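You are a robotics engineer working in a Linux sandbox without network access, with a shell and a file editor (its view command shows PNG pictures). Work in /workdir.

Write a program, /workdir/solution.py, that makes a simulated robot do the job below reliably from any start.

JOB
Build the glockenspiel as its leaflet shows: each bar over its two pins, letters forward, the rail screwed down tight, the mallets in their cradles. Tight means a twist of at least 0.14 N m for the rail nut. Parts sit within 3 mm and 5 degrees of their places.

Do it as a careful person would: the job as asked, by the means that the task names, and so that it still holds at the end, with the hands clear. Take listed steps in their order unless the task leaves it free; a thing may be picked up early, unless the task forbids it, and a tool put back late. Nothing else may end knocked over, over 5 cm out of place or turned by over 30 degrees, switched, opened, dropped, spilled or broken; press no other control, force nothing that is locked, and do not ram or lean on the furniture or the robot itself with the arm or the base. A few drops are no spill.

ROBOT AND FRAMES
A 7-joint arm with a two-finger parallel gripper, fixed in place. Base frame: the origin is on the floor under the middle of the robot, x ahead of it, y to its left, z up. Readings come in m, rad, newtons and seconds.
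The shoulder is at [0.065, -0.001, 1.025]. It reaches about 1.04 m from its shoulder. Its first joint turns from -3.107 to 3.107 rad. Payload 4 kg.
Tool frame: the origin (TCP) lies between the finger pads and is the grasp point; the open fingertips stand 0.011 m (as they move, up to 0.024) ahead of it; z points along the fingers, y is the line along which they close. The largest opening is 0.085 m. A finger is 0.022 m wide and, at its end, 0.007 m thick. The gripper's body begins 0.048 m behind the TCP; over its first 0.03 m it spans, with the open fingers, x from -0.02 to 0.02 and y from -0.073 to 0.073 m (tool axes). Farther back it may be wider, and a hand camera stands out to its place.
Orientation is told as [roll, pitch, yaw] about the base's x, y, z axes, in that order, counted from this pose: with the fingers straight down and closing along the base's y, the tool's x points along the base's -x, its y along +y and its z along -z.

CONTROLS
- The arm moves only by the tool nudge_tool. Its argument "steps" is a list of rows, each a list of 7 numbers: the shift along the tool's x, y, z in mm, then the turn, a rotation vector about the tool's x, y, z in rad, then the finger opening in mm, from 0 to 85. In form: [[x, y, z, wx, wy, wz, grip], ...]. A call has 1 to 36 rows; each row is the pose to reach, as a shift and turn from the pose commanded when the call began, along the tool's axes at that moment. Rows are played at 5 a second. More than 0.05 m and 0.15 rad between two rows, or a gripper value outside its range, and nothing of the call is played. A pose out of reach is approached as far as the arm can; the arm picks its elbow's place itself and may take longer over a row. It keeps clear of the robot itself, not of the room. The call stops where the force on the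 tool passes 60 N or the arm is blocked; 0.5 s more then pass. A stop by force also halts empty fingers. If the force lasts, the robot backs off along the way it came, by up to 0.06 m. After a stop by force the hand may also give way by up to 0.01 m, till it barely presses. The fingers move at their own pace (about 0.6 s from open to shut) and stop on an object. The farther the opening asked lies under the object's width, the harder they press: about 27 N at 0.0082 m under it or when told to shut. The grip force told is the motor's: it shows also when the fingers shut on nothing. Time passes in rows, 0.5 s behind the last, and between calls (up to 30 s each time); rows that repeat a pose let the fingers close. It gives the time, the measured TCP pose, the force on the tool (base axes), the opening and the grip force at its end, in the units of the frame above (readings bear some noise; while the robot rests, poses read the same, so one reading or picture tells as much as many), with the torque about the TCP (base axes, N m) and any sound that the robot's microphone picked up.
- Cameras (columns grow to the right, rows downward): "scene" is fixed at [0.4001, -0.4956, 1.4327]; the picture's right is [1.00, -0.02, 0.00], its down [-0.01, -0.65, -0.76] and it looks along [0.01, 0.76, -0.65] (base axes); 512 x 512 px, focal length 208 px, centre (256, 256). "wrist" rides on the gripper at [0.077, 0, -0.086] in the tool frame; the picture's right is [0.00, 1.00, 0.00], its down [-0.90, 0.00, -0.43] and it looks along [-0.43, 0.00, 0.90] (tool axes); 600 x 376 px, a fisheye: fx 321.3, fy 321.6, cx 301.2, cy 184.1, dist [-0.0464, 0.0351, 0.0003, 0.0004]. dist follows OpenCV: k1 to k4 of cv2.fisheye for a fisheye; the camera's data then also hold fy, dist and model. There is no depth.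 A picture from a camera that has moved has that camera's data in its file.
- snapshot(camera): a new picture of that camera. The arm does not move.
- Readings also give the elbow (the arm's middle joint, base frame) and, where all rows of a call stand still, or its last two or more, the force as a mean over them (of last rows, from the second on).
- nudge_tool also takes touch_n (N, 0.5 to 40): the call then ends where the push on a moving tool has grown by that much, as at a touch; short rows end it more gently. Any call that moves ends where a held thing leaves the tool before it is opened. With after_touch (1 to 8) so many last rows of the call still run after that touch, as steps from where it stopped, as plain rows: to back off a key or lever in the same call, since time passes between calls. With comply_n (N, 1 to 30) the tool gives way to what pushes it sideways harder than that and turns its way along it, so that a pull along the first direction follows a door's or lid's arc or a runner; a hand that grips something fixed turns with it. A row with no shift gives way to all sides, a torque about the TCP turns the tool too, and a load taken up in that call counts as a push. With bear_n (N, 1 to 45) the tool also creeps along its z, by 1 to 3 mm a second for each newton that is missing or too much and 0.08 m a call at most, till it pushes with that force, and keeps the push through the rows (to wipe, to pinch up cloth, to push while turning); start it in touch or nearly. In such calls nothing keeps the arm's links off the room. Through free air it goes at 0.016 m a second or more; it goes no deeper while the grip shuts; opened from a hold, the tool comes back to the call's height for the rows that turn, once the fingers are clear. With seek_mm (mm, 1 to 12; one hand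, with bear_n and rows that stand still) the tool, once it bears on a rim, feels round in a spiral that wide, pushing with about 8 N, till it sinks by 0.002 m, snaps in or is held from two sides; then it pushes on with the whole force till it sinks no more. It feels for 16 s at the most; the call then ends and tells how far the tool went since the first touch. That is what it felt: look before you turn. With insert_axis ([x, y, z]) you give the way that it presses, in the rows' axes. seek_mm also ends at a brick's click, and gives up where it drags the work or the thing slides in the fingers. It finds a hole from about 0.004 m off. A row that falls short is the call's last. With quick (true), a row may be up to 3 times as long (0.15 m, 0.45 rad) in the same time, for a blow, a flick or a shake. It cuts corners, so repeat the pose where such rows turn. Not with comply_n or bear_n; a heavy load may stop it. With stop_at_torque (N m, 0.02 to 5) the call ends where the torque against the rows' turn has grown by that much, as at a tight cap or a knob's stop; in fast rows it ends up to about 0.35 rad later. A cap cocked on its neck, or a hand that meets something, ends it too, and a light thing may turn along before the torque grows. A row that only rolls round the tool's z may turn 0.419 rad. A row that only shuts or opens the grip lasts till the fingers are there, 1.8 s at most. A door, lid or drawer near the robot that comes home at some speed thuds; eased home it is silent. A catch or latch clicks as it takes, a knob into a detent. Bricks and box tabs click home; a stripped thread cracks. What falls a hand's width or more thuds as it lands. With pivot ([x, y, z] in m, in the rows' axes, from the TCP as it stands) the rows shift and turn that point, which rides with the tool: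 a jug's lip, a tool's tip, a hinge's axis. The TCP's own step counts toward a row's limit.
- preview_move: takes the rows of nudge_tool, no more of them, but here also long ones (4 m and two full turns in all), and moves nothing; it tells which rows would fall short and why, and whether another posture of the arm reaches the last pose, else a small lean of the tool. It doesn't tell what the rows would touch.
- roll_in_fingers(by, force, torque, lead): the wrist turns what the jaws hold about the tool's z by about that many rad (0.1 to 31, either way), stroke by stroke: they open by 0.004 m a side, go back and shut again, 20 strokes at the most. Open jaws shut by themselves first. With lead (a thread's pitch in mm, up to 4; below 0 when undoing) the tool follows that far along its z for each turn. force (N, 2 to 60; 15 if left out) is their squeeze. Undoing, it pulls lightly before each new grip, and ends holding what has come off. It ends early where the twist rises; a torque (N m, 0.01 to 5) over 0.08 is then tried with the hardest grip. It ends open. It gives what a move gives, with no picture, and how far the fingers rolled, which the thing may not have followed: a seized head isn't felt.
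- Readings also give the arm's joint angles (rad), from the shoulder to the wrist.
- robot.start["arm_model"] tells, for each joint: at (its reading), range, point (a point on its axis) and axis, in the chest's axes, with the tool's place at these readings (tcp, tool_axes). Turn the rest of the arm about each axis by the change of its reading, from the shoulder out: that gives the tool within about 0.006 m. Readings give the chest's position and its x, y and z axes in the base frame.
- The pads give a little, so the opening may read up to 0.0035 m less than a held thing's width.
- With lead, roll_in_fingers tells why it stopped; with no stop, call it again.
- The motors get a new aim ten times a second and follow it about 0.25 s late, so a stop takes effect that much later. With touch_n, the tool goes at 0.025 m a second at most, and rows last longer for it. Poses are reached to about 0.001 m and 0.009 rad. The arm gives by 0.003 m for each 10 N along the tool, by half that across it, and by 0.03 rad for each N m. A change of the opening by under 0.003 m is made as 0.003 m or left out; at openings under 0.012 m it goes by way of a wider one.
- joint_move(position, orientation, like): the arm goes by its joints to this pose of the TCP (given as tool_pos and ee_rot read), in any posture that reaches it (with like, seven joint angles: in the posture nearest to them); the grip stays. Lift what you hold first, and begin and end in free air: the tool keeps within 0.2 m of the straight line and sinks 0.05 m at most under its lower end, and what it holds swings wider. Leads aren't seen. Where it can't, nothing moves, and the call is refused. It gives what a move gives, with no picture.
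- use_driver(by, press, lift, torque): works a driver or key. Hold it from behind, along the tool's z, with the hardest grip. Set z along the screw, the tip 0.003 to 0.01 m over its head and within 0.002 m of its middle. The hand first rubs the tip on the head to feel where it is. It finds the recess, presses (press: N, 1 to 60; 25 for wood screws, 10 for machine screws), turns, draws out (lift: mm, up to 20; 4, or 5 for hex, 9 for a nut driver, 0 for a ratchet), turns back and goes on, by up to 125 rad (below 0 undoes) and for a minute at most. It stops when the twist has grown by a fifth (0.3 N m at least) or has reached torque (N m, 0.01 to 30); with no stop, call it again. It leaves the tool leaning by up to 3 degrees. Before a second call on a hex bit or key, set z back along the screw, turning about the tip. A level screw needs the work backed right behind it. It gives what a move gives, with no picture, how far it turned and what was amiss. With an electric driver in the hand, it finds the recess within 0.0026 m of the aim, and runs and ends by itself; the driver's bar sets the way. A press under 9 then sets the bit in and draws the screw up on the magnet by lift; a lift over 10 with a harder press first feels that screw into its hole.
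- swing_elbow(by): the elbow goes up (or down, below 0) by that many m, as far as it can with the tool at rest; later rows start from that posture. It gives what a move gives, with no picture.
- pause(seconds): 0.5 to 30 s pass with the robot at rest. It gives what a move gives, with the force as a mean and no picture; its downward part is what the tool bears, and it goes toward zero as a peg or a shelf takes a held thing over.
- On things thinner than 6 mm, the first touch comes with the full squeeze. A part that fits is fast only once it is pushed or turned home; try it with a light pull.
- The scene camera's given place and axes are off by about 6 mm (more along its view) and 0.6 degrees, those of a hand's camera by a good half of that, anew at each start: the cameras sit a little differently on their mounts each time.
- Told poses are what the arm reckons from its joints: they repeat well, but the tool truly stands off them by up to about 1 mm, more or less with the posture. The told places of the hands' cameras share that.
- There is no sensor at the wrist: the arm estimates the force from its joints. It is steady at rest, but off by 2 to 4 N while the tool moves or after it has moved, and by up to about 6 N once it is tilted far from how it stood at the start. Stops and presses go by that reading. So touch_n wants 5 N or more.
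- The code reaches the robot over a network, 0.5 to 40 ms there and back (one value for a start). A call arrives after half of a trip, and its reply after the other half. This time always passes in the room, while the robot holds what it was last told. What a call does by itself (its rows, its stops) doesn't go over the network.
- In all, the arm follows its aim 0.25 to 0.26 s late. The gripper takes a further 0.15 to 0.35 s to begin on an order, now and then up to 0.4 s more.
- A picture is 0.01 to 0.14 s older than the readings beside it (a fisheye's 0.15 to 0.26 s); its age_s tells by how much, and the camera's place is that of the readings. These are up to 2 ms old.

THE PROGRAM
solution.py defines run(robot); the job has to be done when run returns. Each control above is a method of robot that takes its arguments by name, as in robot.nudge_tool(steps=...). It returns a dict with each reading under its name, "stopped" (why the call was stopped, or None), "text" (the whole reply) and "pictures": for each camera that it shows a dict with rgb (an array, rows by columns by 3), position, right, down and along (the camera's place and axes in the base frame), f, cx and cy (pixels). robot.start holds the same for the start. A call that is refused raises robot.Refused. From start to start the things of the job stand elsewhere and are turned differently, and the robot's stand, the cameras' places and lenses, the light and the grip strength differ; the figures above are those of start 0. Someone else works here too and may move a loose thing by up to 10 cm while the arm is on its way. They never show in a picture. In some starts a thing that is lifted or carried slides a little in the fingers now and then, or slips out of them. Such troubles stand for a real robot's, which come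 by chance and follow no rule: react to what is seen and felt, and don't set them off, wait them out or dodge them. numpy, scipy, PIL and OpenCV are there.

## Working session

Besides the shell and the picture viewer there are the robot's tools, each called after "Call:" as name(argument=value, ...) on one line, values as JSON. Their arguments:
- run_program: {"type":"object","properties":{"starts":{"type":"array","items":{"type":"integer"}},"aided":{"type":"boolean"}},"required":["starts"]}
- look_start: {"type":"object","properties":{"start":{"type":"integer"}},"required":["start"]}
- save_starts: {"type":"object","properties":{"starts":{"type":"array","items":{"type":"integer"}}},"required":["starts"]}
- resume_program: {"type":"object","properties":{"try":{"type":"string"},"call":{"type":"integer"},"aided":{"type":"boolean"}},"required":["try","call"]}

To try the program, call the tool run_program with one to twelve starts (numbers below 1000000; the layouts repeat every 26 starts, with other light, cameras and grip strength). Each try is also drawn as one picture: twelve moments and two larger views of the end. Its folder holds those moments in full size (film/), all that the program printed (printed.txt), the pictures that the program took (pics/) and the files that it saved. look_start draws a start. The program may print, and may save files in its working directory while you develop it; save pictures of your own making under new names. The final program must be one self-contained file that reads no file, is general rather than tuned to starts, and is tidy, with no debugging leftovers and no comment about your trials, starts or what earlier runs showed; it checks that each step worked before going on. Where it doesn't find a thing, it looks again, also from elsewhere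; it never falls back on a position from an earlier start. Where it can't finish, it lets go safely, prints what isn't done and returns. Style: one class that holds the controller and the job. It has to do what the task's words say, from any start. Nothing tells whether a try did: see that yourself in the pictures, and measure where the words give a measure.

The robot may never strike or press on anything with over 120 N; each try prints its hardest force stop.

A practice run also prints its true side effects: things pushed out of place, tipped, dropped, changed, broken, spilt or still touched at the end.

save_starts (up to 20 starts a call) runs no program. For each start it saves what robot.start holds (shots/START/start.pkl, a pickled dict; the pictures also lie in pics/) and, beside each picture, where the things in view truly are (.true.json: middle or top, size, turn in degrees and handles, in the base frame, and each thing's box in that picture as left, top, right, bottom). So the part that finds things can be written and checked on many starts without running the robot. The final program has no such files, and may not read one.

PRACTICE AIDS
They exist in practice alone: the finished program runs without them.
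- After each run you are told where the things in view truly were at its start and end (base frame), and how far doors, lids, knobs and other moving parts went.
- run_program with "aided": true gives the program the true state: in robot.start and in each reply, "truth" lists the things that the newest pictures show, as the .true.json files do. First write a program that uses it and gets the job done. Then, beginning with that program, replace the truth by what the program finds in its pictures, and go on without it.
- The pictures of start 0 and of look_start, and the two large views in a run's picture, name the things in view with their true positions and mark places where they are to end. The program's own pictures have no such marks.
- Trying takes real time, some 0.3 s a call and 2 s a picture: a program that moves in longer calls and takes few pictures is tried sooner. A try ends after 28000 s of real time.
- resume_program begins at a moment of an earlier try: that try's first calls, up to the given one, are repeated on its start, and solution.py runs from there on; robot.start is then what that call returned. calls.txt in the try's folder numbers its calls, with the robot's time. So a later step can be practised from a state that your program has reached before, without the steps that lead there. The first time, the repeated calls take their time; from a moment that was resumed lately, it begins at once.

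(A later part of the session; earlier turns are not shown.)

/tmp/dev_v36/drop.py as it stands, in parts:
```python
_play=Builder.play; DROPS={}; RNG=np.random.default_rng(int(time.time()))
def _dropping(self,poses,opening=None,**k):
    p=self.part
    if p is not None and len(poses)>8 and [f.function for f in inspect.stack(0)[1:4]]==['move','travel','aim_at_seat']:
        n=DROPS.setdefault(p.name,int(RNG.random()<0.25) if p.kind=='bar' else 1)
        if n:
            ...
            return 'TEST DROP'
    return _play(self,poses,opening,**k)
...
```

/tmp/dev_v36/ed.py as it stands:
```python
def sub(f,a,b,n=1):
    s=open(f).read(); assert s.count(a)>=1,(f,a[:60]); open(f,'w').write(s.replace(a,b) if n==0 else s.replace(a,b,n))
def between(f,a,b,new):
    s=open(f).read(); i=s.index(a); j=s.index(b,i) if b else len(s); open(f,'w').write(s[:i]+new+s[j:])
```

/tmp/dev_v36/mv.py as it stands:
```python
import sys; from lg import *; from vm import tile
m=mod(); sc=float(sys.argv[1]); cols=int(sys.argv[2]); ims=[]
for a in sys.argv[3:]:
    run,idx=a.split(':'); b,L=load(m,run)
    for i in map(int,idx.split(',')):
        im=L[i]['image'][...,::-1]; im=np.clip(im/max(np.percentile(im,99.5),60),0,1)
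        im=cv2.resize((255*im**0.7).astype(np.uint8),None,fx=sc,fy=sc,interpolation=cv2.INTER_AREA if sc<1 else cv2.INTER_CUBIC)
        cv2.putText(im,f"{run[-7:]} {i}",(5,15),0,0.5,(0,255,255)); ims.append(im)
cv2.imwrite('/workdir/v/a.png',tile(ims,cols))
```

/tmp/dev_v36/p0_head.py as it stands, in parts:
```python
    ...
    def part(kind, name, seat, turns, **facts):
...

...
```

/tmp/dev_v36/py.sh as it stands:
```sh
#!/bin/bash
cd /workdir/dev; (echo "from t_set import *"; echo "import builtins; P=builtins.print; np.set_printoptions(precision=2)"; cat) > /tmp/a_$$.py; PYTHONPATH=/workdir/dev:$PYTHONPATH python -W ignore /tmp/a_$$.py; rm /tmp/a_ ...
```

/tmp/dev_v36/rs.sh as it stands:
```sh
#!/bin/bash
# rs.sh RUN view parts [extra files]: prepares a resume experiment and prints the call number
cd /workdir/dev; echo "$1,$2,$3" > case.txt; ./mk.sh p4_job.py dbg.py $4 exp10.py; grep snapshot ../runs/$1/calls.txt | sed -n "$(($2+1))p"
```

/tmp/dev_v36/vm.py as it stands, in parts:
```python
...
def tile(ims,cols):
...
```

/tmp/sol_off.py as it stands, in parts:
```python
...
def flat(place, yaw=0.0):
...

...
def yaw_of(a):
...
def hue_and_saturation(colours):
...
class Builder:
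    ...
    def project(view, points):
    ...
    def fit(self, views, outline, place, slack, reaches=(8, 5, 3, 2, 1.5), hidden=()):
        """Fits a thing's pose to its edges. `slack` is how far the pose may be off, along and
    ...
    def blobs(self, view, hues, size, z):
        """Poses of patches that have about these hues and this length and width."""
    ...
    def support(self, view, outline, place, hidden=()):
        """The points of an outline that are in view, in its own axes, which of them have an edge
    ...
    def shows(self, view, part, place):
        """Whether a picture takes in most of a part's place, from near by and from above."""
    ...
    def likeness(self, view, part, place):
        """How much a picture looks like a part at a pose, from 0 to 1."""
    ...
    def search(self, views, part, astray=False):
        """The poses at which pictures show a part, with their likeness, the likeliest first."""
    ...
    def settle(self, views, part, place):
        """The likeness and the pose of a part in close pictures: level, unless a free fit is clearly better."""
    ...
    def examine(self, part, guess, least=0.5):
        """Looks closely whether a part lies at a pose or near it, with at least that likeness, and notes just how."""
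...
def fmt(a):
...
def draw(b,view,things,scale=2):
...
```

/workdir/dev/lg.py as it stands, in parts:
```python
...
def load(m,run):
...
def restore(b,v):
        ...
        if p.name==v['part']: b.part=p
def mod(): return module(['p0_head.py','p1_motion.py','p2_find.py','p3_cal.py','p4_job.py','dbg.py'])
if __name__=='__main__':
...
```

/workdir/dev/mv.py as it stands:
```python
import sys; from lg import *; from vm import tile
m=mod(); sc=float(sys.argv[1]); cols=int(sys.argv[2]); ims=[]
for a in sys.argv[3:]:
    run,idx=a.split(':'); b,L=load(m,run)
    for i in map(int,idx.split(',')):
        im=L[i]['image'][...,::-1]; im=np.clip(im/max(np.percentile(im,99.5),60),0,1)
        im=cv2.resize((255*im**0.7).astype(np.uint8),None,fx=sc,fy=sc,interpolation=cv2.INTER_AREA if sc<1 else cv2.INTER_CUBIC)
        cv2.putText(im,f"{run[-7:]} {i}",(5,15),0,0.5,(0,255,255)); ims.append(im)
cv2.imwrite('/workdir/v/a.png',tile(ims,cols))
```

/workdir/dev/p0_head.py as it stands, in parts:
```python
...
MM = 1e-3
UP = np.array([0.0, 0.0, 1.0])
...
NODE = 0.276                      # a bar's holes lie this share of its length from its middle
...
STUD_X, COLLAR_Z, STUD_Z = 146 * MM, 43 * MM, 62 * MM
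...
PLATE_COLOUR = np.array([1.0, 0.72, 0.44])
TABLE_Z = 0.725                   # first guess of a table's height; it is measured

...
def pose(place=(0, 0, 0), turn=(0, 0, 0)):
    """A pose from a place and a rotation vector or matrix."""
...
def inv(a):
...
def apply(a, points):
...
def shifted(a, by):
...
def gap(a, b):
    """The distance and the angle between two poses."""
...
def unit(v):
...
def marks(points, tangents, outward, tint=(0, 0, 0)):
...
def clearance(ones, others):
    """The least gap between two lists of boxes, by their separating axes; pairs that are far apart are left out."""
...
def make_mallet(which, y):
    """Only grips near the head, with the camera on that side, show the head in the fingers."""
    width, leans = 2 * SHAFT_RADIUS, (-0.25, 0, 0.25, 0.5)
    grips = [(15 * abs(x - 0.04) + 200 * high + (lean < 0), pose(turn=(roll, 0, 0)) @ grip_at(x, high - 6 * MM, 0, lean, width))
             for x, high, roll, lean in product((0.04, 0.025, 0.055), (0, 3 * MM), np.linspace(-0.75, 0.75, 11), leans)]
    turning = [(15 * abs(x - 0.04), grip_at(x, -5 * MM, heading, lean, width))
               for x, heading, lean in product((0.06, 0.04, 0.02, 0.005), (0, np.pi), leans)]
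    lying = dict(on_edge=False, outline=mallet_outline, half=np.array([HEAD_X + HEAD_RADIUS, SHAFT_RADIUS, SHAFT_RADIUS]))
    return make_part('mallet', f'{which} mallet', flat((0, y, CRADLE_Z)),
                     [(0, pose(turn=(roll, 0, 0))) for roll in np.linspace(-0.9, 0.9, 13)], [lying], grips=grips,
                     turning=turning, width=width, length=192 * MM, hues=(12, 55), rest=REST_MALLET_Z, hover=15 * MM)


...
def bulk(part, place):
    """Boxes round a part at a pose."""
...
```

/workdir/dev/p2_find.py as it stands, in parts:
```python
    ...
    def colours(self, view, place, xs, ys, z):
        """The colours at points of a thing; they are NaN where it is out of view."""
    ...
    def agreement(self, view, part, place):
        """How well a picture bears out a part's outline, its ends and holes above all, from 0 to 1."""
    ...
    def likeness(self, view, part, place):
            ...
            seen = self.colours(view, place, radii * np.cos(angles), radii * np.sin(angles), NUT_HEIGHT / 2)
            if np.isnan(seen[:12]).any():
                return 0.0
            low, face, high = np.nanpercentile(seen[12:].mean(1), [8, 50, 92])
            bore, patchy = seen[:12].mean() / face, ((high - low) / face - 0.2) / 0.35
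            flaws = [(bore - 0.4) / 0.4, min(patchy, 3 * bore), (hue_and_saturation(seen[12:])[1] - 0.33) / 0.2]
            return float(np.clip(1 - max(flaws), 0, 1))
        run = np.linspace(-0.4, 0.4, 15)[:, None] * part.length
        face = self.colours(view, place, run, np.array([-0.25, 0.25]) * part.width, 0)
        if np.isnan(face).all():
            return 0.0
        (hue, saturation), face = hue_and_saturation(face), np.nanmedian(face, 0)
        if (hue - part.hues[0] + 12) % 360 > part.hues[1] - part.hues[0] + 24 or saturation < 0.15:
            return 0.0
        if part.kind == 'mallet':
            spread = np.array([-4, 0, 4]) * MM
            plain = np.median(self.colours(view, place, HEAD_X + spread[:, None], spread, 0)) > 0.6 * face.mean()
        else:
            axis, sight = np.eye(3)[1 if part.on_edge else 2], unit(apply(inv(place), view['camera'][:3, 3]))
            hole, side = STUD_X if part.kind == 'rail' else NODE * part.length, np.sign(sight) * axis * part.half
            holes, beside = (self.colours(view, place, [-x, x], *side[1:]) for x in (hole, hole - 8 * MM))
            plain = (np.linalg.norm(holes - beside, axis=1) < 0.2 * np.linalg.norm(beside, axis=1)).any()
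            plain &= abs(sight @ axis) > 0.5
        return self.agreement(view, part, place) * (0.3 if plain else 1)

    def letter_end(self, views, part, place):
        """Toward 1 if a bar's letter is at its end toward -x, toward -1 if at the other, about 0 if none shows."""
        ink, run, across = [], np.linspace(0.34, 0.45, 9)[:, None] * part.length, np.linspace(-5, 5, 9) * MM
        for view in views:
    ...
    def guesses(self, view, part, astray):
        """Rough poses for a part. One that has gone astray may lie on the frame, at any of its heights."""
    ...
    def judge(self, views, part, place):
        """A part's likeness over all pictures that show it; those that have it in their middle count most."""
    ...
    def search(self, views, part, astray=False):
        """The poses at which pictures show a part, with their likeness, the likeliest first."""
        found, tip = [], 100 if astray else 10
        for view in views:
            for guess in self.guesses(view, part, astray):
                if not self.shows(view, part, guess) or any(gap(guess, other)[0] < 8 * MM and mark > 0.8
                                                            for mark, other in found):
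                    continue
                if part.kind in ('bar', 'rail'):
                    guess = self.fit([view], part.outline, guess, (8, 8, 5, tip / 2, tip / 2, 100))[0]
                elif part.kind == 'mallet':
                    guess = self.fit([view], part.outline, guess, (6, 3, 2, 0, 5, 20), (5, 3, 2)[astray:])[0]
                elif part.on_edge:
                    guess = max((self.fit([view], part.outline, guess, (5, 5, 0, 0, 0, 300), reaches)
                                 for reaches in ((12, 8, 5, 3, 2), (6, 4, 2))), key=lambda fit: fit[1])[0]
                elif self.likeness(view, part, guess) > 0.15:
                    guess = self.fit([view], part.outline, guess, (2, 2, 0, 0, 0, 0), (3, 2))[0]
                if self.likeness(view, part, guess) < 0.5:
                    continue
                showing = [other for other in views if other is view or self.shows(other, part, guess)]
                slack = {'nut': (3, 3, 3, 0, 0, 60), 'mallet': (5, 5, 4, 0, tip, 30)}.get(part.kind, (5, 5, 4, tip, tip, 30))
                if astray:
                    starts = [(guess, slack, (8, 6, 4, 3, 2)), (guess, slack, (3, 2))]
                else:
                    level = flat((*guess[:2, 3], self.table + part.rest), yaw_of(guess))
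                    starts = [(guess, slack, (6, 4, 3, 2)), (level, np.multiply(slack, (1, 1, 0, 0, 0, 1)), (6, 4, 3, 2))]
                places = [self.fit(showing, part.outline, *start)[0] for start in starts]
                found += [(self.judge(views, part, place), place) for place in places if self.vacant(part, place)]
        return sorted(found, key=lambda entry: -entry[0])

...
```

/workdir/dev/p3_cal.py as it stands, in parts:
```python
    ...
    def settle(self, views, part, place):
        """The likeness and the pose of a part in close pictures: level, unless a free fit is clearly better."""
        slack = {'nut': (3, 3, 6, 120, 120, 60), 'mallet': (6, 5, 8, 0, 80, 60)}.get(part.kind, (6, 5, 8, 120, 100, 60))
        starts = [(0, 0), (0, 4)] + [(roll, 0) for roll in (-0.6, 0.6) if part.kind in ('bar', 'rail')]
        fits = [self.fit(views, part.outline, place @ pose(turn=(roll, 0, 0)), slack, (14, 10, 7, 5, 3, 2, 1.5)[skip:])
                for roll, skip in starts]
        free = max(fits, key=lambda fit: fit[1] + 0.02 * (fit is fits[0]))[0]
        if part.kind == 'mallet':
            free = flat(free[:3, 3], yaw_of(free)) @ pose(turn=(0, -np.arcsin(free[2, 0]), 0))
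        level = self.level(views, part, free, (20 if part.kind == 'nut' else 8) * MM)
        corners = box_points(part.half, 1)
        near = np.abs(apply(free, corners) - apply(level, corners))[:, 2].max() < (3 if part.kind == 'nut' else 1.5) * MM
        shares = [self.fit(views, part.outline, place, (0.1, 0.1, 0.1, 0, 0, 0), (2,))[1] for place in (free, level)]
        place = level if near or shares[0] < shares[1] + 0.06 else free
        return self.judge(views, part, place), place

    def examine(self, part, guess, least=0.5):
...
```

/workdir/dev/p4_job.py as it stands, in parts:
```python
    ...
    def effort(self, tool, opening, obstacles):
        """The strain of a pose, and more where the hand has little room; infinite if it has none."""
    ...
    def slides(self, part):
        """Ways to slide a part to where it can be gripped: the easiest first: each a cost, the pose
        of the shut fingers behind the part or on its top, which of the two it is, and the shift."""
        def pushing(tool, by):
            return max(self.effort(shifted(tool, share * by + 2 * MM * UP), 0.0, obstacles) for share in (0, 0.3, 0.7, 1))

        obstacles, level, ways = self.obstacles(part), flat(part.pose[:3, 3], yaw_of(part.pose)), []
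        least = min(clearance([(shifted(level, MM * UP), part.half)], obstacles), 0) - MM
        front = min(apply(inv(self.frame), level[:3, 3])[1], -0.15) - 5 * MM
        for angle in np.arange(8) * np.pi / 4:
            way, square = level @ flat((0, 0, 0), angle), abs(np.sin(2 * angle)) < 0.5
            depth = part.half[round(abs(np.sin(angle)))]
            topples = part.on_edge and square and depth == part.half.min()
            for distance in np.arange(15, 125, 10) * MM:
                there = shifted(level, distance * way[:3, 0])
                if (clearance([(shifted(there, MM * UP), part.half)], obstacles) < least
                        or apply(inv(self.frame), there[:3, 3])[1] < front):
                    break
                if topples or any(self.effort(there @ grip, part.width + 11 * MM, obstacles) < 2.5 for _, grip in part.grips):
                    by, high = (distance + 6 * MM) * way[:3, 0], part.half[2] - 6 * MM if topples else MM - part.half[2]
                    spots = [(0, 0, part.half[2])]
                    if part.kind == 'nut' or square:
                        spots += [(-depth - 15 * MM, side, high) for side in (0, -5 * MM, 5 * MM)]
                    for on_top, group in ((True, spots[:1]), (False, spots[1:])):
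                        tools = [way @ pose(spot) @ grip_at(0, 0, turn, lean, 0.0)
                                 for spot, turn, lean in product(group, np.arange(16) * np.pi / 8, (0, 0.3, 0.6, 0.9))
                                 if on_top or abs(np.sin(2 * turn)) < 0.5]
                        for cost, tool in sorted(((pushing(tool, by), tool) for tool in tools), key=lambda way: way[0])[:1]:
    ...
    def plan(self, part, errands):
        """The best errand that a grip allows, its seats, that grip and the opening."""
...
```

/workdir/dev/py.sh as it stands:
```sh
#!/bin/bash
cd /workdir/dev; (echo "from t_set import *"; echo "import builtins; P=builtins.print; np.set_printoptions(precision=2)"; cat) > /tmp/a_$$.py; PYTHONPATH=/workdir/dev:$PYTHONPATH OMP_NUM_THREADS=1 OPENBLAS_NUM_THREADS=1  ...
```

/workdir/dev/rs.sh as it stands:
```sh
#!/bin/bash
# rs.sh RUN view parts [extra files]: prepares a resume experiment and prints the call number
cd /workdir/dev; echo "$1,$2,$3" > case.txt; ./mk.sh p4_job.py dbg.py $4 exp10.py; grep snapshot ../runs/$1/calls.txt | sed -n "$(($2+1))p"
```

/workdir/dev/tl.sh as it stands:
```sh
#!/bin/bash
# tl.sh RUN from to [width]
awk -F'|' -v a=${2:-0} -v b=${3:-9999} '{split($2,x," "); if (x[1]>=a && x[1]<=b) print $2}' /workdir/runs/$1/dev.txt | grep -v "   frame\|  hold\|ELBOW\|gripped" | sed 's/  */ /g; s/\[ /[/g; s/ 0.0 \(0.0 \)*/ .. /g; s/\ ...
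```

```bash
cd /workdir/dev; cp -r . /tmp/dev_old 2>/dev/null; python - <<'E'
from ed import *
between('p2_find.py','''        else:
            axis, sight = np.eye(3)''','''        return self.agreement(view, part, place) * (0.3''','''        else:
            axis, sight = np.eye(3)[1 if part.on_edge else 2], unit(apply(inv(place), view['camera'][:3, 3]))
            hole, side = STUD_X if part.kind == 'rail' else NODE * part.length, np.sign(sight) * axis * part.half
            holes, beside = (self.colours(view, place, [-x, x], *side[1:]) for x in (hole, hole - 8 * MM))
            contrast = np.linalg.norm(holes - beside, axis=1) / np.linalg.norm(beside, axis=1)
            plain = abs(sight @ axis) > 0.5 and (contrast < 0.2).any() and not (contrast > 0.2).any()
        if part.kind == 'rail':
            beside = self.colours(view, place, run, np.array([-1, 1]) * (part.width / 2 + 12 * MM), 0).mean(1)
            plain |= PALE_HUE < hue < 180 or (1.15 * beside < face.mean()).sum() > 0.75 * np.isfinite(beside).sum()
''')
sub('p0_head.py','TABLE_Z = 0.725 ','PALE_HUE = 27.5                   # from here on wood is the plate\'s or a slat\'s, not the dark rail\'s\nTABLE_Z = 0.725 ')
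sub('p2_find.py','(8, 8, 5, tip / 2, tip / 2, 100)','(8, 8, 5, 2 * tip, tip / 2, 100)')
E
cat > t_exam.txt <<'E'
import re,time
m.print=lambda *a:None
half=int(os.environ.get('H',0)); n=0; kind=os.environ['K']
for run in [os.path.basename(r) for r in sorted(glob.glob('/workdir/runs/'+os.environ['R'])) if os.path.exists(r+'/log.pkl')]:
    try: b,L=load(m,run)
    except Exception: continue
    seen=[]
    for l in open(f'/workdir/runs/{run}/dev.txt'):
        if 'examined' not in l: continue
        i=int(l.split('|')[1].split()[0]); name=l.split('|')[1].split(' ',1)[1].split(' examined')[0]
        x=np.array(re.findall(r'-?\d+\.?\d*',l.split('examined')[1]),float)
        V=[v for v in L[max(0,i-2):i+1] if 'examine' in v['tags'][:4]]
        if kind not in name or not V or not V[0]['truth'] or run=='056_start73' and i>140: continue
        restore(b,V[-1]); p=[q for q in b.kit if q.name==name][0]; g=p.pose
        if g is None or any(gap(g,s)[0]<0.004 for s in seen): continue
        seen.append(g); n+=1
        if n%2!=half: continue
        vars(p).update(p.forms['EDGE' in l and len(x)==7]); b.close_views=lambda *a:V
        ok=b.examine(p,g); T=[np.array(t['centre']) for v in V for t in v['truth'] or [] if 'centre' in t and p.kind in t['name'] and (p.kind!='bar' or abs(t['size'][1]-p.length)<0.001)]
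        e=lambda q:min([np.linalg.norm(t-q) for t in T],default=9)*1e3
        cat=lambda ok,q:('right' if e(q)<8 else 'WRONG') if ok else 'miss' if e(g[:3,3])<130 else 'none'
        P(run,i,name.split()[0],cat(x[6:].max()>=0.5,apply(b.frame,x[:3]/1e3)),cat(ok,p.pose[:3,3] if ok else None))
E
cat > ex.sh <<'E'
#!/bin/bash
export K=$1 R=$2
H=0 ./py.sh < t_exam.txt > /tmp/e0 & H=1 ./py.sh < t_exam.txt > /tmp/e1; wait
cat /tmp/e0 /tmp/e1 | awk '{print $4,$5}' | sort | uniq -c; cat /tmp/e0 /tmp/e1 | awk '$5=="WRONG" || $5=="miss"' | sort
E
chmod +x ex.sh; time ./ex.sh rail '0[45]*'
```

```text
      2 WRONG miss
      6 WRONG none
      1 WRONG right
      3 miss miss
      6 miss right
      2 none none
      1 none right
      1 right miss
     97 right right
049_start49 57 rail miss miss
049_start49 83 rail miss miss
056_start70 95 rail WRONG miss
056_start71 111 rail right miss
056_start71 114 rail miss miss
056_start73 107 rail WRONG miss
real	6m22.208s
user	11m38.181s
sys	0m4.481s
```

```bash
cd /workdir/dev; ./tl.sh 056_start71 105 122 | head -8; ./tl.sh 056_start69 44 92 | head -14; ./tl.sh 056_start71 255 363 | head -40; python mv.py 0.6 4 056_start71:109,110,111 056_start69:50,51,52,53,54  056_start71:264,290,305,308
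```

```text
107 sits red bar 3 [0.05 -0.49 0.65] [-0.76 -0.02 0.63] 0.84
107 sits orange bar 3 [-0.5 -0.16 0.6 ] [2.34 -0.09 0.25] 0.87
107 sits yellow bar 3 [-0.13 0.24 0.75] [0.39 -0.3 0.05] 0.87
107 sits green bar 3 [0.36 -0.43 0.8 ] [0.06 -0.47 0. ] 0.9
107 sits teal bar 3 [0.51 0.18 0.56] [-0.15 -0.59 0.23] 0.81
107 sits blue bar 3 [-0.05 -0.43 0.5 ] [-0.15 -0.38 0.31] 0.92
107 sits purple bar 3 [0.06 0.88 0.32] [-0.22 -0.44 0.1 ] 0.84
107 sits pink bar 3 [-0.28 0.16 -0.28] [-1.01 -0.68 0.88] 0.87
45 sink 0.1 [0.01 0.24 5.86] [-0.11 0.11 0.21] 
46 sits orange bar 1 [0.03 0.78 0.72] [-0.06 -0.64 0.11] 0.99
47 yellow bar seen put [215 -94 17 ] [0. 0 80] 1.0 tool [216 -93 70 ] [-179 0.11 80] 0.038000000000000006
49 sink .. [0.07 -0.14 5.84] [-0.21 -0.38 0.19] 
50 sits yellow bar 1 [-0.1 0.32 0.18] [0.07 -0.67 0.16] 0.96
51 green bar seen put [-384 -84 17 ] [0. 0. 87] 0.41 tool [-385 -81 71 ] [179 -0.11 84] 0.038000000000000006
51 The green bar: it is not where it was.
54 green bar examined [-382 -83 17 ] [0. 0 92] [0.92] 
55 green bar seen put [-381 -84 17 ] [0. 0 92] 1.0 tool [-382 -84 70 ] [180 0.11 91] 0.038000000000000006
55 The green bar: TEST DROP.
59 green bar examined [-85 12 47] [1.94 -0.02 90] [0. 0.2 0.25] EDGE
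92 Stopped: the green bar is not to be seen.
92 Not done: green bar, teal bar, blue bar, purple bar, pink bar, rail, left nut, right nut, rear mallet, front mallet.
257 sits rear mallet 3 [0.56 -0.84 -0.52] [0. 0.01 0.01] 0.87
258 front mallet seen put [-315 74 19 ] [0. 0. 4.09] 0.82 tool [-276 77 68] [179 0. 4.06] 0.02
258 The front mallet: TEST DROP.
261 front mallet examined [-98 -51 18] [0. -1.35 1.85] [0.03 0.83 0.83] 
264 front mallet examined [-97 -52 16] [0. -2.85 2.02] [0.83] 
264 slides [(1.0, False, [-71, -2.0])]
264 The front mallet: there was no room for the fingers.
268 front mallet examined [-163 -52 15 ] [0. 0 2.24] [0.42 0.36 0.36] 
274 front mallet examined [0.87 -65 24] [0. -0.77 0.34] [0.84] 
277 front mallet examined [0.99 -66 23] [0. -1.21 0.41] [0.85] 
290 front mallet examined [-162 -52 15 ] [0 0 2.23] [0.58 0.36 0.36] 
291 front mallet seen put [-165 -52 15 ] [0 0 2.9] 0.5 tool [-137 -51 68] [-179 -0.11 2.08] 0.02
291 The front mallet: it is not where it was.
295 front mallet examined [-165 -53 14] [0. -4.3 3.37] [0.54] 
296 front mallet seen put [-166 -53 14] [0.01 -4.3 3.18] 0.54 tool [-142 -52 69] [180 -4.3 3.71] 0.02
296 The front mallet: it is not where it was.
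300 front mallet examined [-165 -53 13] [0. -4.61 3.37] [0.61] 
301 front mallet seen put [-165 -52 13] [0.02 -4.61 3.09] 0.26 tool [-141 -53 70] [180 9.8 3.31] 0.02
301 The front mallet: it is not where it was.
305 front mallet examined [-164 -54 11] [0. -4.89 3.48] [0.62] 
305 slides [(1.3, False, [5.0, -81]), (1.4, True, [-31, 27]), (1.4, True, [-41, -2.0]), (1.5, True, [-34, -38]), (1.8, True, [5.0,
305 The front mallet: there was no room for the fingers.
309 front mallet examined [-168 -104 14] [0 -11 5.04] [0.06] 
315 front mallet examined [-163 -93 16] [0. -3.29 28] [0.32] 
318 front mallet examined [-161 -92 15] [0. -3.17 28] [0.43] 
331 front mallet examined [-161 -92 15] [0. -3.44 28 ] [0.43] 
334 front mallet examined [-313 -142 19 ] [0 0 178] [0.29 0.38 0.38] 
347 front mallet examined [-295 -138 10 ] [0. 7.23 1.9 ] [0.37 0.33 0.3 ] 
350 front mallet examined [-297 -138 10] [0. 4.85 2.88] [0.33] 
363 front mallet examined [1.06 -66 25] [0 0.79 0 ] [0.83] 
363 Stopped: the front mallet is not to be seen.
363 Not done: front mallet.
```

View /workdir/v/a.png

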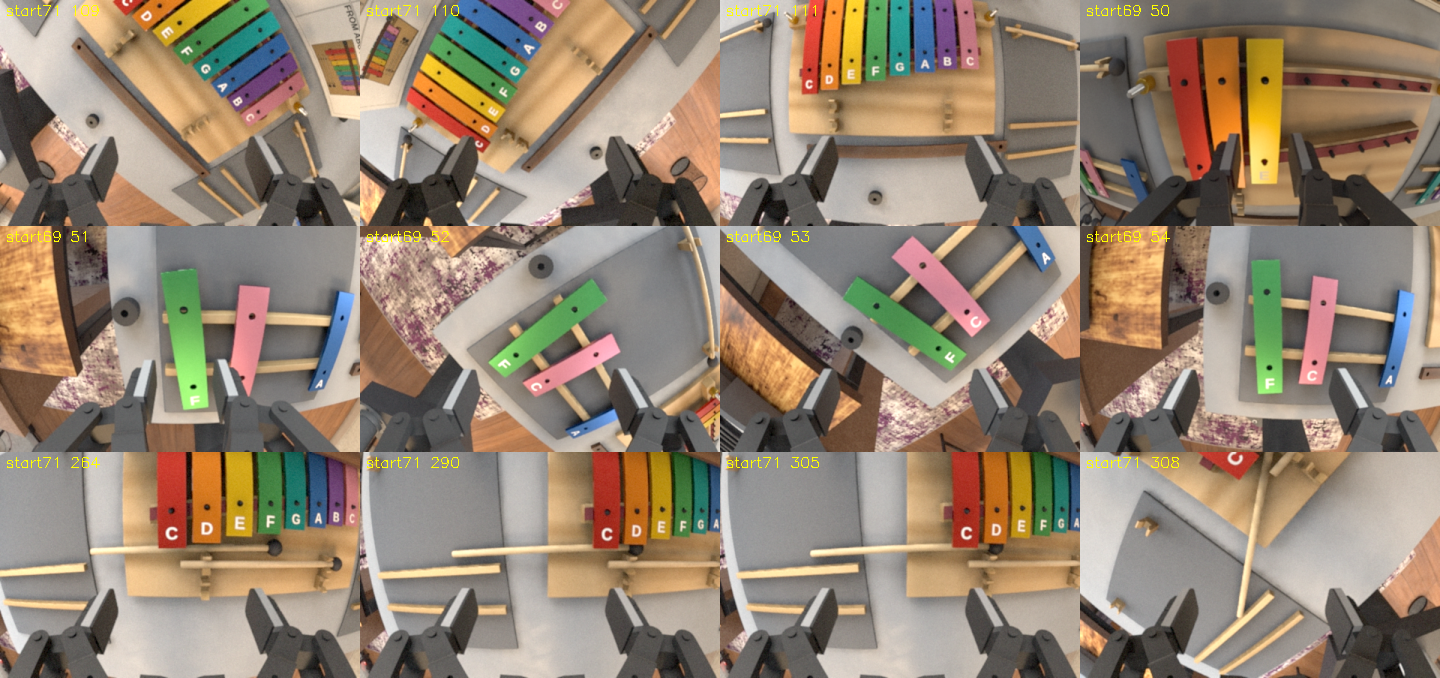

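```bash
cd /workdir/dev; python mv.py 0.7 3 056_start69:57,58,59,60,61,62; ./py.sh <<'E'
b,L=load(m,'056_start69'); p=b.kit[3]
for i in (57,60):
    V=L[i:i+3]; restore(b,V[0])
    P([ (apply(inv(b.frame),t['centre'])*1e3,t['yaw']-np.degrees(yaw_of(b.frame))) for t in V[0]['truth'] if t['name']=='tone bar' and abs(t['size'][1]-p.length)<0.001])
    for form in p.forms:
        vars(p).update(form)
        P([len(b.blobs(v,p.hues,(p.length,p.width),b.table+0.03)) for v in V],[(round(a,2),m.fmt(inv(b.frame)@x)) for a,x in b.search(V,p,True)[:3]])
b,L=load(m,'056_start71'); p=b.kit[8]; V=L[109:112]; restore(b,V[0]); pl=L[115]['poses']['rail']; P(m.fmt(inv(b.frame)@pl))
for v in V:
    run=np.linspace(-0.4,0.4,15)[:,None]*p.length; face=b.colours(v,pl,run,np.array([-0.25,0.25])*p.width,0)
    P(b.shows(v,p,pl),b.likeness(v,p,pl),b.agreement(v,p,pl),hue_and_saturation(face))
P([(round(a,2),m.fmt(inv(b.frame)@x)) for a,x in b.search(V,p,True)[:3]])
E
grep -h "The .*\(left the tool\|slipped\)" ../runs/0[3-5]*/dev.txt | grep -v stroke | awk '{print $4}' | sort | uniq -c; grep -l "TEST DROP" ../runs/0*/dev.txt | wc -l; ls ../runs/0[3-5]*/dev.txt | wc -l
```

```text
[(array([-84.6 ,  11.85,  48.6 ]), np.float64(187.9238944252433))]
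[0, 0, 0] []
[1, 0, 3] [(np.float64(0.37), '[-86.6   12.72  62.61] [-3.7   5.37 90.21]'), (np.float64(0.37), '[-86.64  12.99  62.36] [-3.71  6.61 90.32]'), (np.float64(0.25), '[-88.67  12.89  19.03] [ 2.9  -0.22 90.08]')]
[(array([-84.6 ,  11.85,  48.6 ]), np.float64(187.9238944252433))]
[0, 0, 0] []
[0, 0, 0] []
     64 bar:
      1 mallet:
      6 nut:
      3 stopped
      7 the
36
92Traceback (most recent call last):
  File "/tmp/a_15386.py", line 10, in <module>
    b,L=load(m,'056_start71'); p=b.kit[8]; V=L[109:112]; restore(b,V[0]); pl=L[115]['poses']['rail']; P(m.fmt(inv(b.frame)@pl))
                                                                                                              ~~~~~~~~~~~~^~~
ValueError: matmul: Input operand 1 does not have enough dimensions (has 0, gufunc core with signature (n?,k),(k,m?)->(n?,m?) requires 1)
```

View /workdir/v/a.png

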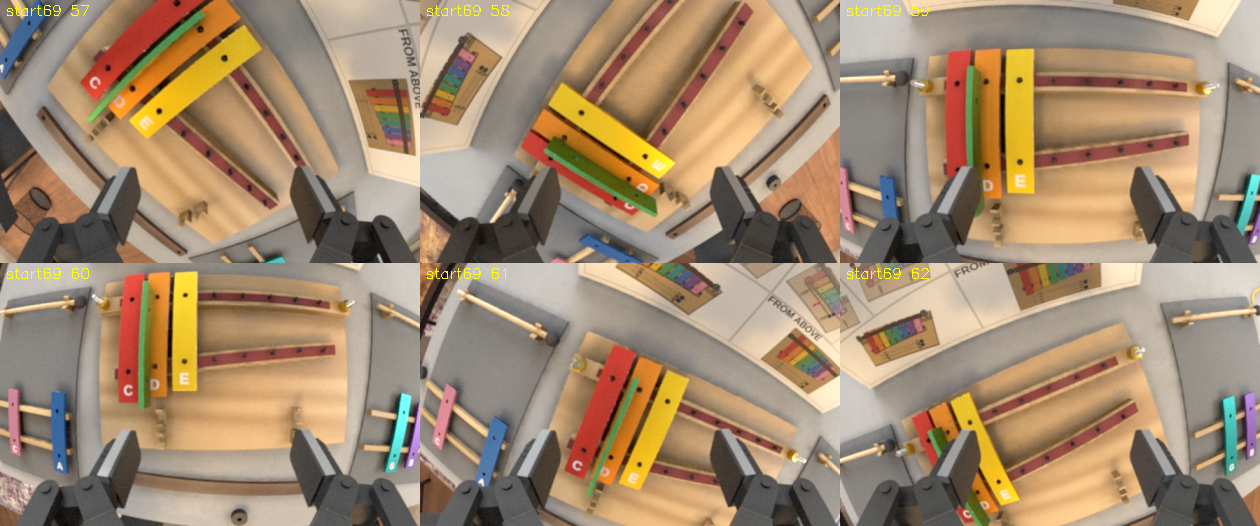

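```bash
cd /workdir/dev; ./py.sh <<'E'
from vm import tile
b,L=load(m,'056_start69'); p=b.kit[3]; V=L[57:63]; restore(b,V[0]); vars(p).update(p.forms[1])
pl=b.fit(V,p.outline,b.frame@flat((-0.0846,0.012,0.0486),np.pi/2),(3,3,3,100,50,30)); P(m.fmt(inv(b.frame)@pl[0]),pl[1]); pl=pl[0]
ims=[]
for v in V:
    run=np.linspace(-0.4,0.4,15)[:,None]*p.length; face=b.colours(v,pl,run,np.array([-0.25,0.25])*p.width,0)
    pts,found,cw=b.support(v,p.outline,pl)
    P(b.shows(v,p,pl),round(b.likeness(v,p,pl),2),round(b.agreement(v,p,pl),2),hue_and_saturation(face),len(found),round(found.mean(),2),[(found[cw&(s*pts[:,0]>0)].sum(),(cw&(s*pts[:,0]>0)).sum()) for s in (1,-1)])
    im=m.draw(b,v,[(p.outline,pl)],3); u=(b.project(v,pl[:3,3])*3).astype(int); im=cv2.copyMakeBorder(im,250,250,250,250,0); ims.append(im[u[1]:u[1]+500,u[0]+50:u[0]+450])
cv2.imwrite('/workdir/v/a.png',tile(ims[:4],4))
b,L=load(m,'056_start71'); p=b.kit[8]; V=L[109:112]; restore(b,V[0]); pl=L[112]['poses']['rail']; P(m.fmt(inv(b.frame)@pl))
for v in V:
    run=np.linspace(-0.4,0.4,15)[:,None]*p.length; face=b.colours(v,pl,run,np.array([-0.25,0.25])*p.width,0)
    P(b.shows(v,p,pl),b.likeness(v,p,pl),b.agreement(v,p,pl),hue_and_saturation(face))
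P([(round(a,2),m.fmt(inv(b.frame)@x)) for a,x in b.search(V,p,True)[:3]])
E
```

```text
[-85.09  12.23  49.12] [ 0.12 -0.07 90.17] 0.9345679012345679
True 0.95 0.95 [103.41   0.58] 122 0.84 [(np.int64(10), np.int64(10)), (np.int64(0), np.int64(0))]
True 0.0 0.96 [66.12  0.89] 197 0.99 [(np.int64(16), np.int64(16)), (np.int64(17), np.int64(18))]
True 0.0 1.0 [65.81  0.78] 129 1.0 [(np.int64(10), np.int64(10)), (np.int64(10), np.int64(10))]
True 0.0 1.0 [72.64  0.67] 173 0.99 [(np.int64(10), np.int64(10)), (np.int64(10), np.int64(10))]
True 0.0 0.0 [108.66   0.57] 102 0.99 [(np.int64(0), np.int64(0)), (np.int64(0), np.int64(0))]
False 0.0 0.92 [68.22  0.84] 87 0.97 [(np.int64(9), np.int64(10)), (np.int64(9), np.int64(9))]
[  26.89 -132.46    4.  ] [   0.     0.  -179.1]
True 0.46953748006379586 0.46953748006379586 [23.72  0.54]
True 0.3646996278575226 0.3646996278575226 [25.22  0.47]
False 0.48419328419328417 0.48419328419328417 [23.85  0.56]
[]
```

View /workdir/v/a.png

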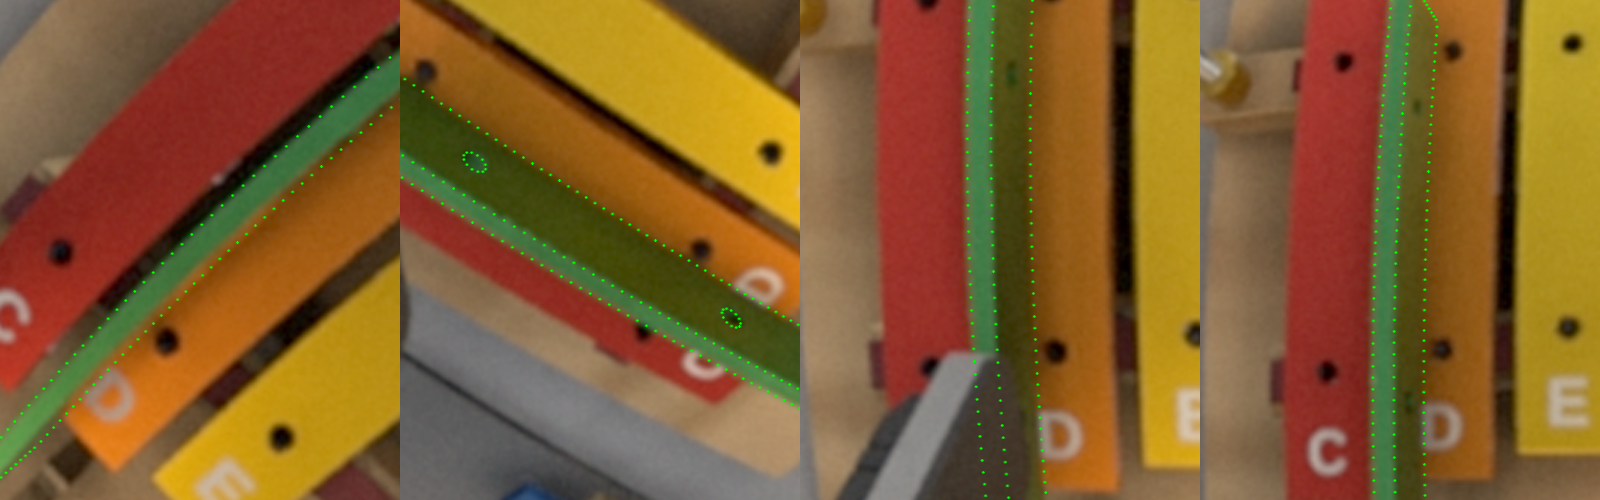

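```bash
cd /workdir/dev; python - <<'E'
from ed import *
sub('p2_find.py','''        face = self.colours(view, place, run, np.array([-0.25, 0.25]) * part.width, 0)
''','''        face = self.colours(view, place, run, np.array([-0.25, 0.25]) * part.width, 0.9 * part.half[2] * part.on_edge)
''')
E
./py.sh <<'E'
from vm import tile
m.print=lambda *a:None
b,L=load(m,'056_start69'); p=b.kit[3]; V=L[57:60]; restore(b,V[0]); b.close_views=lambda *a:V; P(b.examine(p,p.pose),m.fmt(inv(b.frame)@p.pose),p.on_edge,b.judge(V,p,p.pose))
b,L=load(m,'056_start71'); p=b.kit[8]; V=L[109:112]; restore(b,V[0]); pl=L[112]['poses']['rail']
P([ (apply(inv(b.frame),t['centre'])*1e3,t['yaw']-np.degrees(yaw_of(b.frame))) for t in V[0]['truth'] if 'keeper' in t['name']],m.fmt(inv(b.frame)@p.pose))
for s in (b.settle(V,p,pl),b.settle(V,p,pl@pose((0.005,0,0))),b.settle(V,p,pl@pose((-0.005,0,0))) ): P(s[0],m.fmt(inv(b.frame)@s[1]))
for v in V:
    G=[g for g in b.guesses(v,p,True) if gap(g,pl)[0]<0.04]; R=[]
    for g in G:
        for roll in (50,200):
            f=b.fit([v],p.outline,g,(8,8,5,roll,50,100))[0]; R.append((round(b.likeness(v,p,f),2),roll,m.fmt(inv(b.frame)@f)))
    P(len(G),sorted(R)[-2:])
cv2.imwrite('/workdir/v/a.png',tile([m.draw(b,v,[(p.outline,pl)],1.3) for v in V[:2]],2))
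E
./tl.sh 056_start71 108 122 | head -8
```

```text
True [-85.8   12.14  47.94] [ -1.91  -0.04 -89.75] True 0.9212739838421171
[(array([  26.25, -130.96,    6.29]), np.float64(181.6343641771964))] [ 16.73 -55.09  63.91] [   0.      0.   -179.68]
0.7892483270873295 [  27.12 -131.26    6.6 ] [  -0.79    0.77 -178.74]
0.6263824278810578 [  26.92 -132.46    4.  ] [   0.     0.  -179.1]
0.7792027554308933 [  27.26 -131.29    6.54] [  -0.86    0.64 -178.81]
9 [(np.float64(0.44), 50, '[  34.08 -132.43    5.42] [  7.64  -2.05 179.18]'), (np.float64(0.62), 50, '[  34.88 -127.7    13.44] [  8.25  -5.53 177.54]')]
32 [(np.float64(0.55), 50, '[  31.33 -135.92   -2.87] [   2.84    0.13 -178.87]'), (np.float64(0.73), 50, '[  37.06 -134.7     0.64] [ 17.38  -6.25 177.42]')]
8 [(np.float64(0.33), 50, '[  45.66 -132.84   -0.1 ] [   3.06   -2.79 -179.99]'), (np.float64(0.37), 200, '[  41.78 -131.12    6.06] [  9.68  -3.31 179.88]')]
108 rail seen put [42 -239 4. ] [0 0. -179] 1.0 tool [120 -239 57] [180 -0.11 0.83] 0.031000000000000003
108 The rail: TEST DROP.
111 rail examined [26 -132 4. ] [0. 0. -179] [0.13 0.64 0.66] 
114 rail examined [26 -131 4. ] [0 0. -178] [0.47 0.47 0.47 0.44 0.21] 
120 rail examined [26 -131 4. ] [0 0. -178] [0.46 0.46 0.46 0.37 0.04] 
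```

View /workdir/v/a.png

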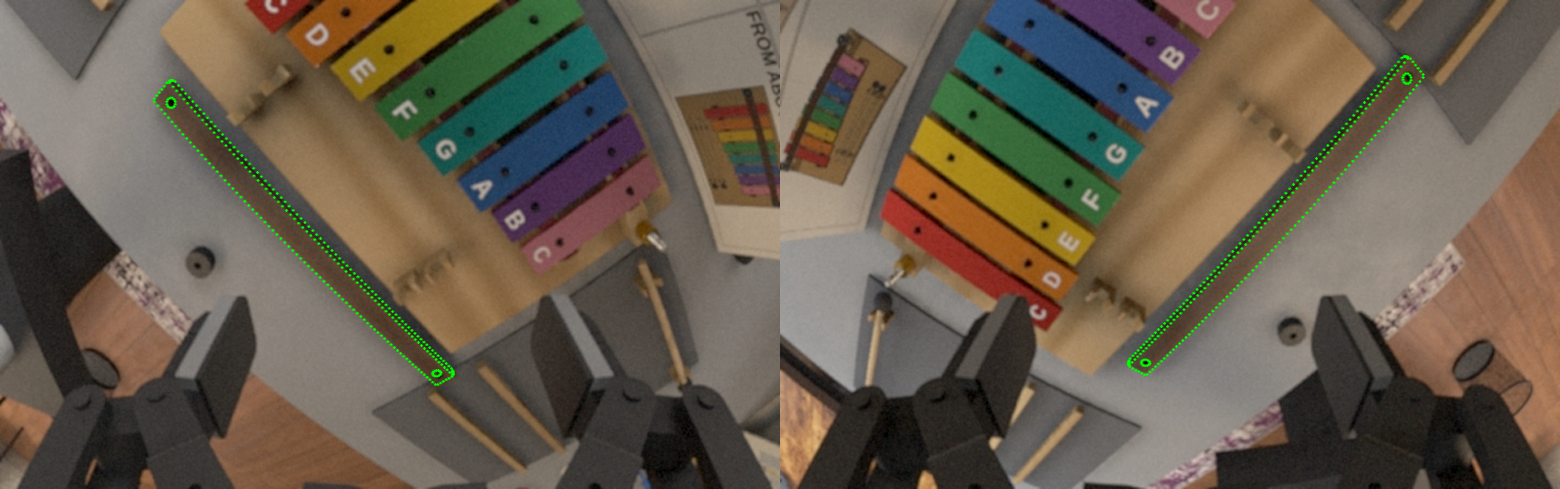

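```bash
cd /workdir/dev; python - <<'E'
from ed import *
sub('p2_find.py','(8, 8, 5, 2 * tip, tip / 2, 100)','(8, 8, 5, 200 if part.on_edge else tip / 2, tip / 2, 100)')
sub('p3_cal.py','''        place = level if near or shares[0] < shares[1] + 0.06 else free
        return self.judge(views, part, place), place
''','''        marks = [self.judge(views, part, place) for place in (free, level)]
        better = shares[0] > shares[1] + 0.06 or marks[0] > marks[1] + 0.15
        return (marks[0], free) if better and not near else (marks[1], level)
''')
f='p4_job.py'
sub(f,'''        least = min(clearance([(shifted(level, MM * UP), part.half)], obstacles), 0) - MM
''','''        least = min(clearance([(shifted(level, MM * UP), part.half)], obstacles), 0) - MM
''')
sub(f,'''                if topples or any(self.effort(there @ grip, part.width + 11 * MM, obstacles) < 2.5 for _, grip in part.grips):
''','''                if clearance(bulk(part, shifted(there, 20 * MM * UP)), obstacles) < 0:
                    continue
                if topples or any(self.effort(there @ grip, part.width + 11 * MM, obstacles) < 2.5 for _, grip in part.grips):
''')
sub('p0_head.py','product((0.06, 0.04, 0.02, 0.005), (0, np.pi), leans)]','product((0.06, 0.04, 0.02, 0.005, -0.025, -0.055), (0, np.pi), leans)]')
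E
./py.sh <<'E'
b,L=load(m,'056_start71'); restore(b,L[265]); dry(b); p=b.kit[12]; p.pose=L[264]['poses'][p.name]; b.aim=L[264]['tool']; P(m.fmt(inv(b.frame)@p.pose))
r=b.plan(p,b.errands); P(r and (r[0].__name__,m.fmt(r[2])))
P([(round(x[0],1),x[2],x[3]@b.frame[:3,:2]*1e3) for x in b.slides(p)])
E
time ./ex.sh rail '0[45]*'
```

```text
[-98.29 -51.69  18.54] [ 0.   -1.35  1.85]
('lay_down', '[-54.1  -0.   21.4] [180.   -14.32 180.  ]')
[(np.float64(1.0), False, array([-70.96,  -2.29]))]
      2 WRONG miss
      6 WRONG none
      1 WRONG right
      1 miss miss
      8 miss right
      2 none none
      1 none right
     98 right right
049_start49 83 rail miss miss
056_start70 95 rail WRONG miss
056_start73 107 rail WRONG miss
real	6m15.919s
user	11m31.294s
sys	0m4.703s
```

```bash
cd /workdir/dev; ./rs.sh 056_start73 105 "rail"
```

```text
352 577.6 s snapshot
```

Call:
resume_program(try="056_start73", call=352, aided=true)

```text
start 73: the program ran to its end; ended at 723 s after 62 calls; force stops 0; side effects: none; picture: runs/057_start73/film.png
truly, at the start (base frame, m): glockenspiel frame middle [0.563, 0.285, 0.756], turned -42.0 degrees; tone bar middle [0.306, 0.444, 0.742], turned -44.0 degrees; tone bar middle [0.833, -0.012, 0.742], turned -46.0 degrees; tone bar middle [0.725, 0.099, 0.742], turned -46.0 degrees; tone bar middle [0.232, 0.517, 0.742], turned -44.0 degrees; tone bar middle [0.761, 0.062, 0.742], turned -46.0 degrees; tone bar middle [0.344, 0.408, 0.742], turned -44.0 degrees; tone bar middle [0.797, 0.025, 0.742], turned -46.0 degrees; tone bar middle [0.269, 0.481, 0.742], turned -44.0 degrees; keeper rail middle [0.473, 0.147, 0.729], turned -44.0 degrees; mallet middle [0.416, 0.589, 0.744], turned -44.0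 degrees; mallet middle [0.911, 0.167, 0.744], turned -46.0 degrees; rail nut middle [0.436, 0.436, 0.731], turned -13.0 degrees
truly, at the end (base frame, m): glockenspiel frame middle [0.563, 0.285, 0.756], turned -42.0 degrees; tone bar middle [0.5, 0.377, 0.759], turned -42.0 degrees; tone bar middle [0.525, 0.358, 0.759], turned -42.0 degrees; tone bar middle [0.55, 0.339, 0.759], turned -42.0 degrees; tone bar middle [0.573, 0.32, 0.759], turned -42.0 degrees; tone bar middle [0.598, 0.3, 0.759], turned -42.0 degrees; tone bar middle [0.622, 0.281, 0.759], turned -42.0 degrees; tone bar middle [0.645, 0.26, 0.759], turned -42.0 degrees; tone bar middle [0.669, 0.241, 0.759], turned -43.0 degrees; keeper rail middle [0.608, 0.336, 0.772], turned 137.0 degrees; mallet middle [0.416, 0.589, 0.744], turned -44.0 degrees; mallet middle [0.911, 0.167, 0.744], turned -46.0 degrees; rail nut middle [0.436, 0.436, 0.731], turned -13.0 degrees; rail nut middle [0.794, 0.261, 0.731], turned -153.0 degrees; glockenspiel leaflet middle [0.749, 0.483, 0.858], turned -45.0 degrees; parts rest middle [0.33, 0.506, 0.738], turned -44.0 degrees
truly, parts that move: c six piano key turns from 0 (shut) to 3 (open) degrees: -0 at the start, -0 to -0 on the way, -0 at the end
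```

```bash
cd /workdir/dev; ./tl.sh 057_start73 | head -24; ./rs.sh 056_start69 57 "green bar"
```

```text
0 rail seen put [2.22 4.27 69] [0. 0 179] 0.5 tool [85 4.09 123] [179 0. -0.27] 0.031000000000000003
0 The rail: it is not where it was.
3 rail examined [-153 107 55] [-11 -4.22 176] [0.15 0.18 0.13] EDGE
9 rail examined [16 -90 21] [-10 0.13 -179] [0.1 0.64 0.11 0.24 0.66] EDGE
10 rail seen roll_over [20 -90 21] [-10 0.12 179] 0.84 tool [94 -96 78] [-169 -8.71 -1.36] 0.021
10 The rail: the fingers did not close on it.
14 rail examined [20 -88 35] [-34 -0.12 179] [0.53 0.92 0.92] 
15 rail seen put [20 -88 35] [-34 -0.11 179] 0.79 tool [102 -103 86] [-142 20 15] 0.031000000000000003
17 rail t 705 tool [-84 68 81] [179 26 179] F [-0.2, 1.2, -1.3] T [0.0, -0.33, 0.3] w 0.018 26 []
17 sink -0.0 [0.86 0.51 0.59] [0.05 -0.09 -0.16] 
20 sits rail 3 [0.06 -0.11 0.21] [-1.41 0.38 -0.3 ] 0.82
190 334.9 s snapshot
```

```bash
cd /workdir/dev; ./mk.sh p4_job.py dbg.py drop.py; mkdir -p old/v57; cp p?_*.py old/v57
```

```text
(no output)
```

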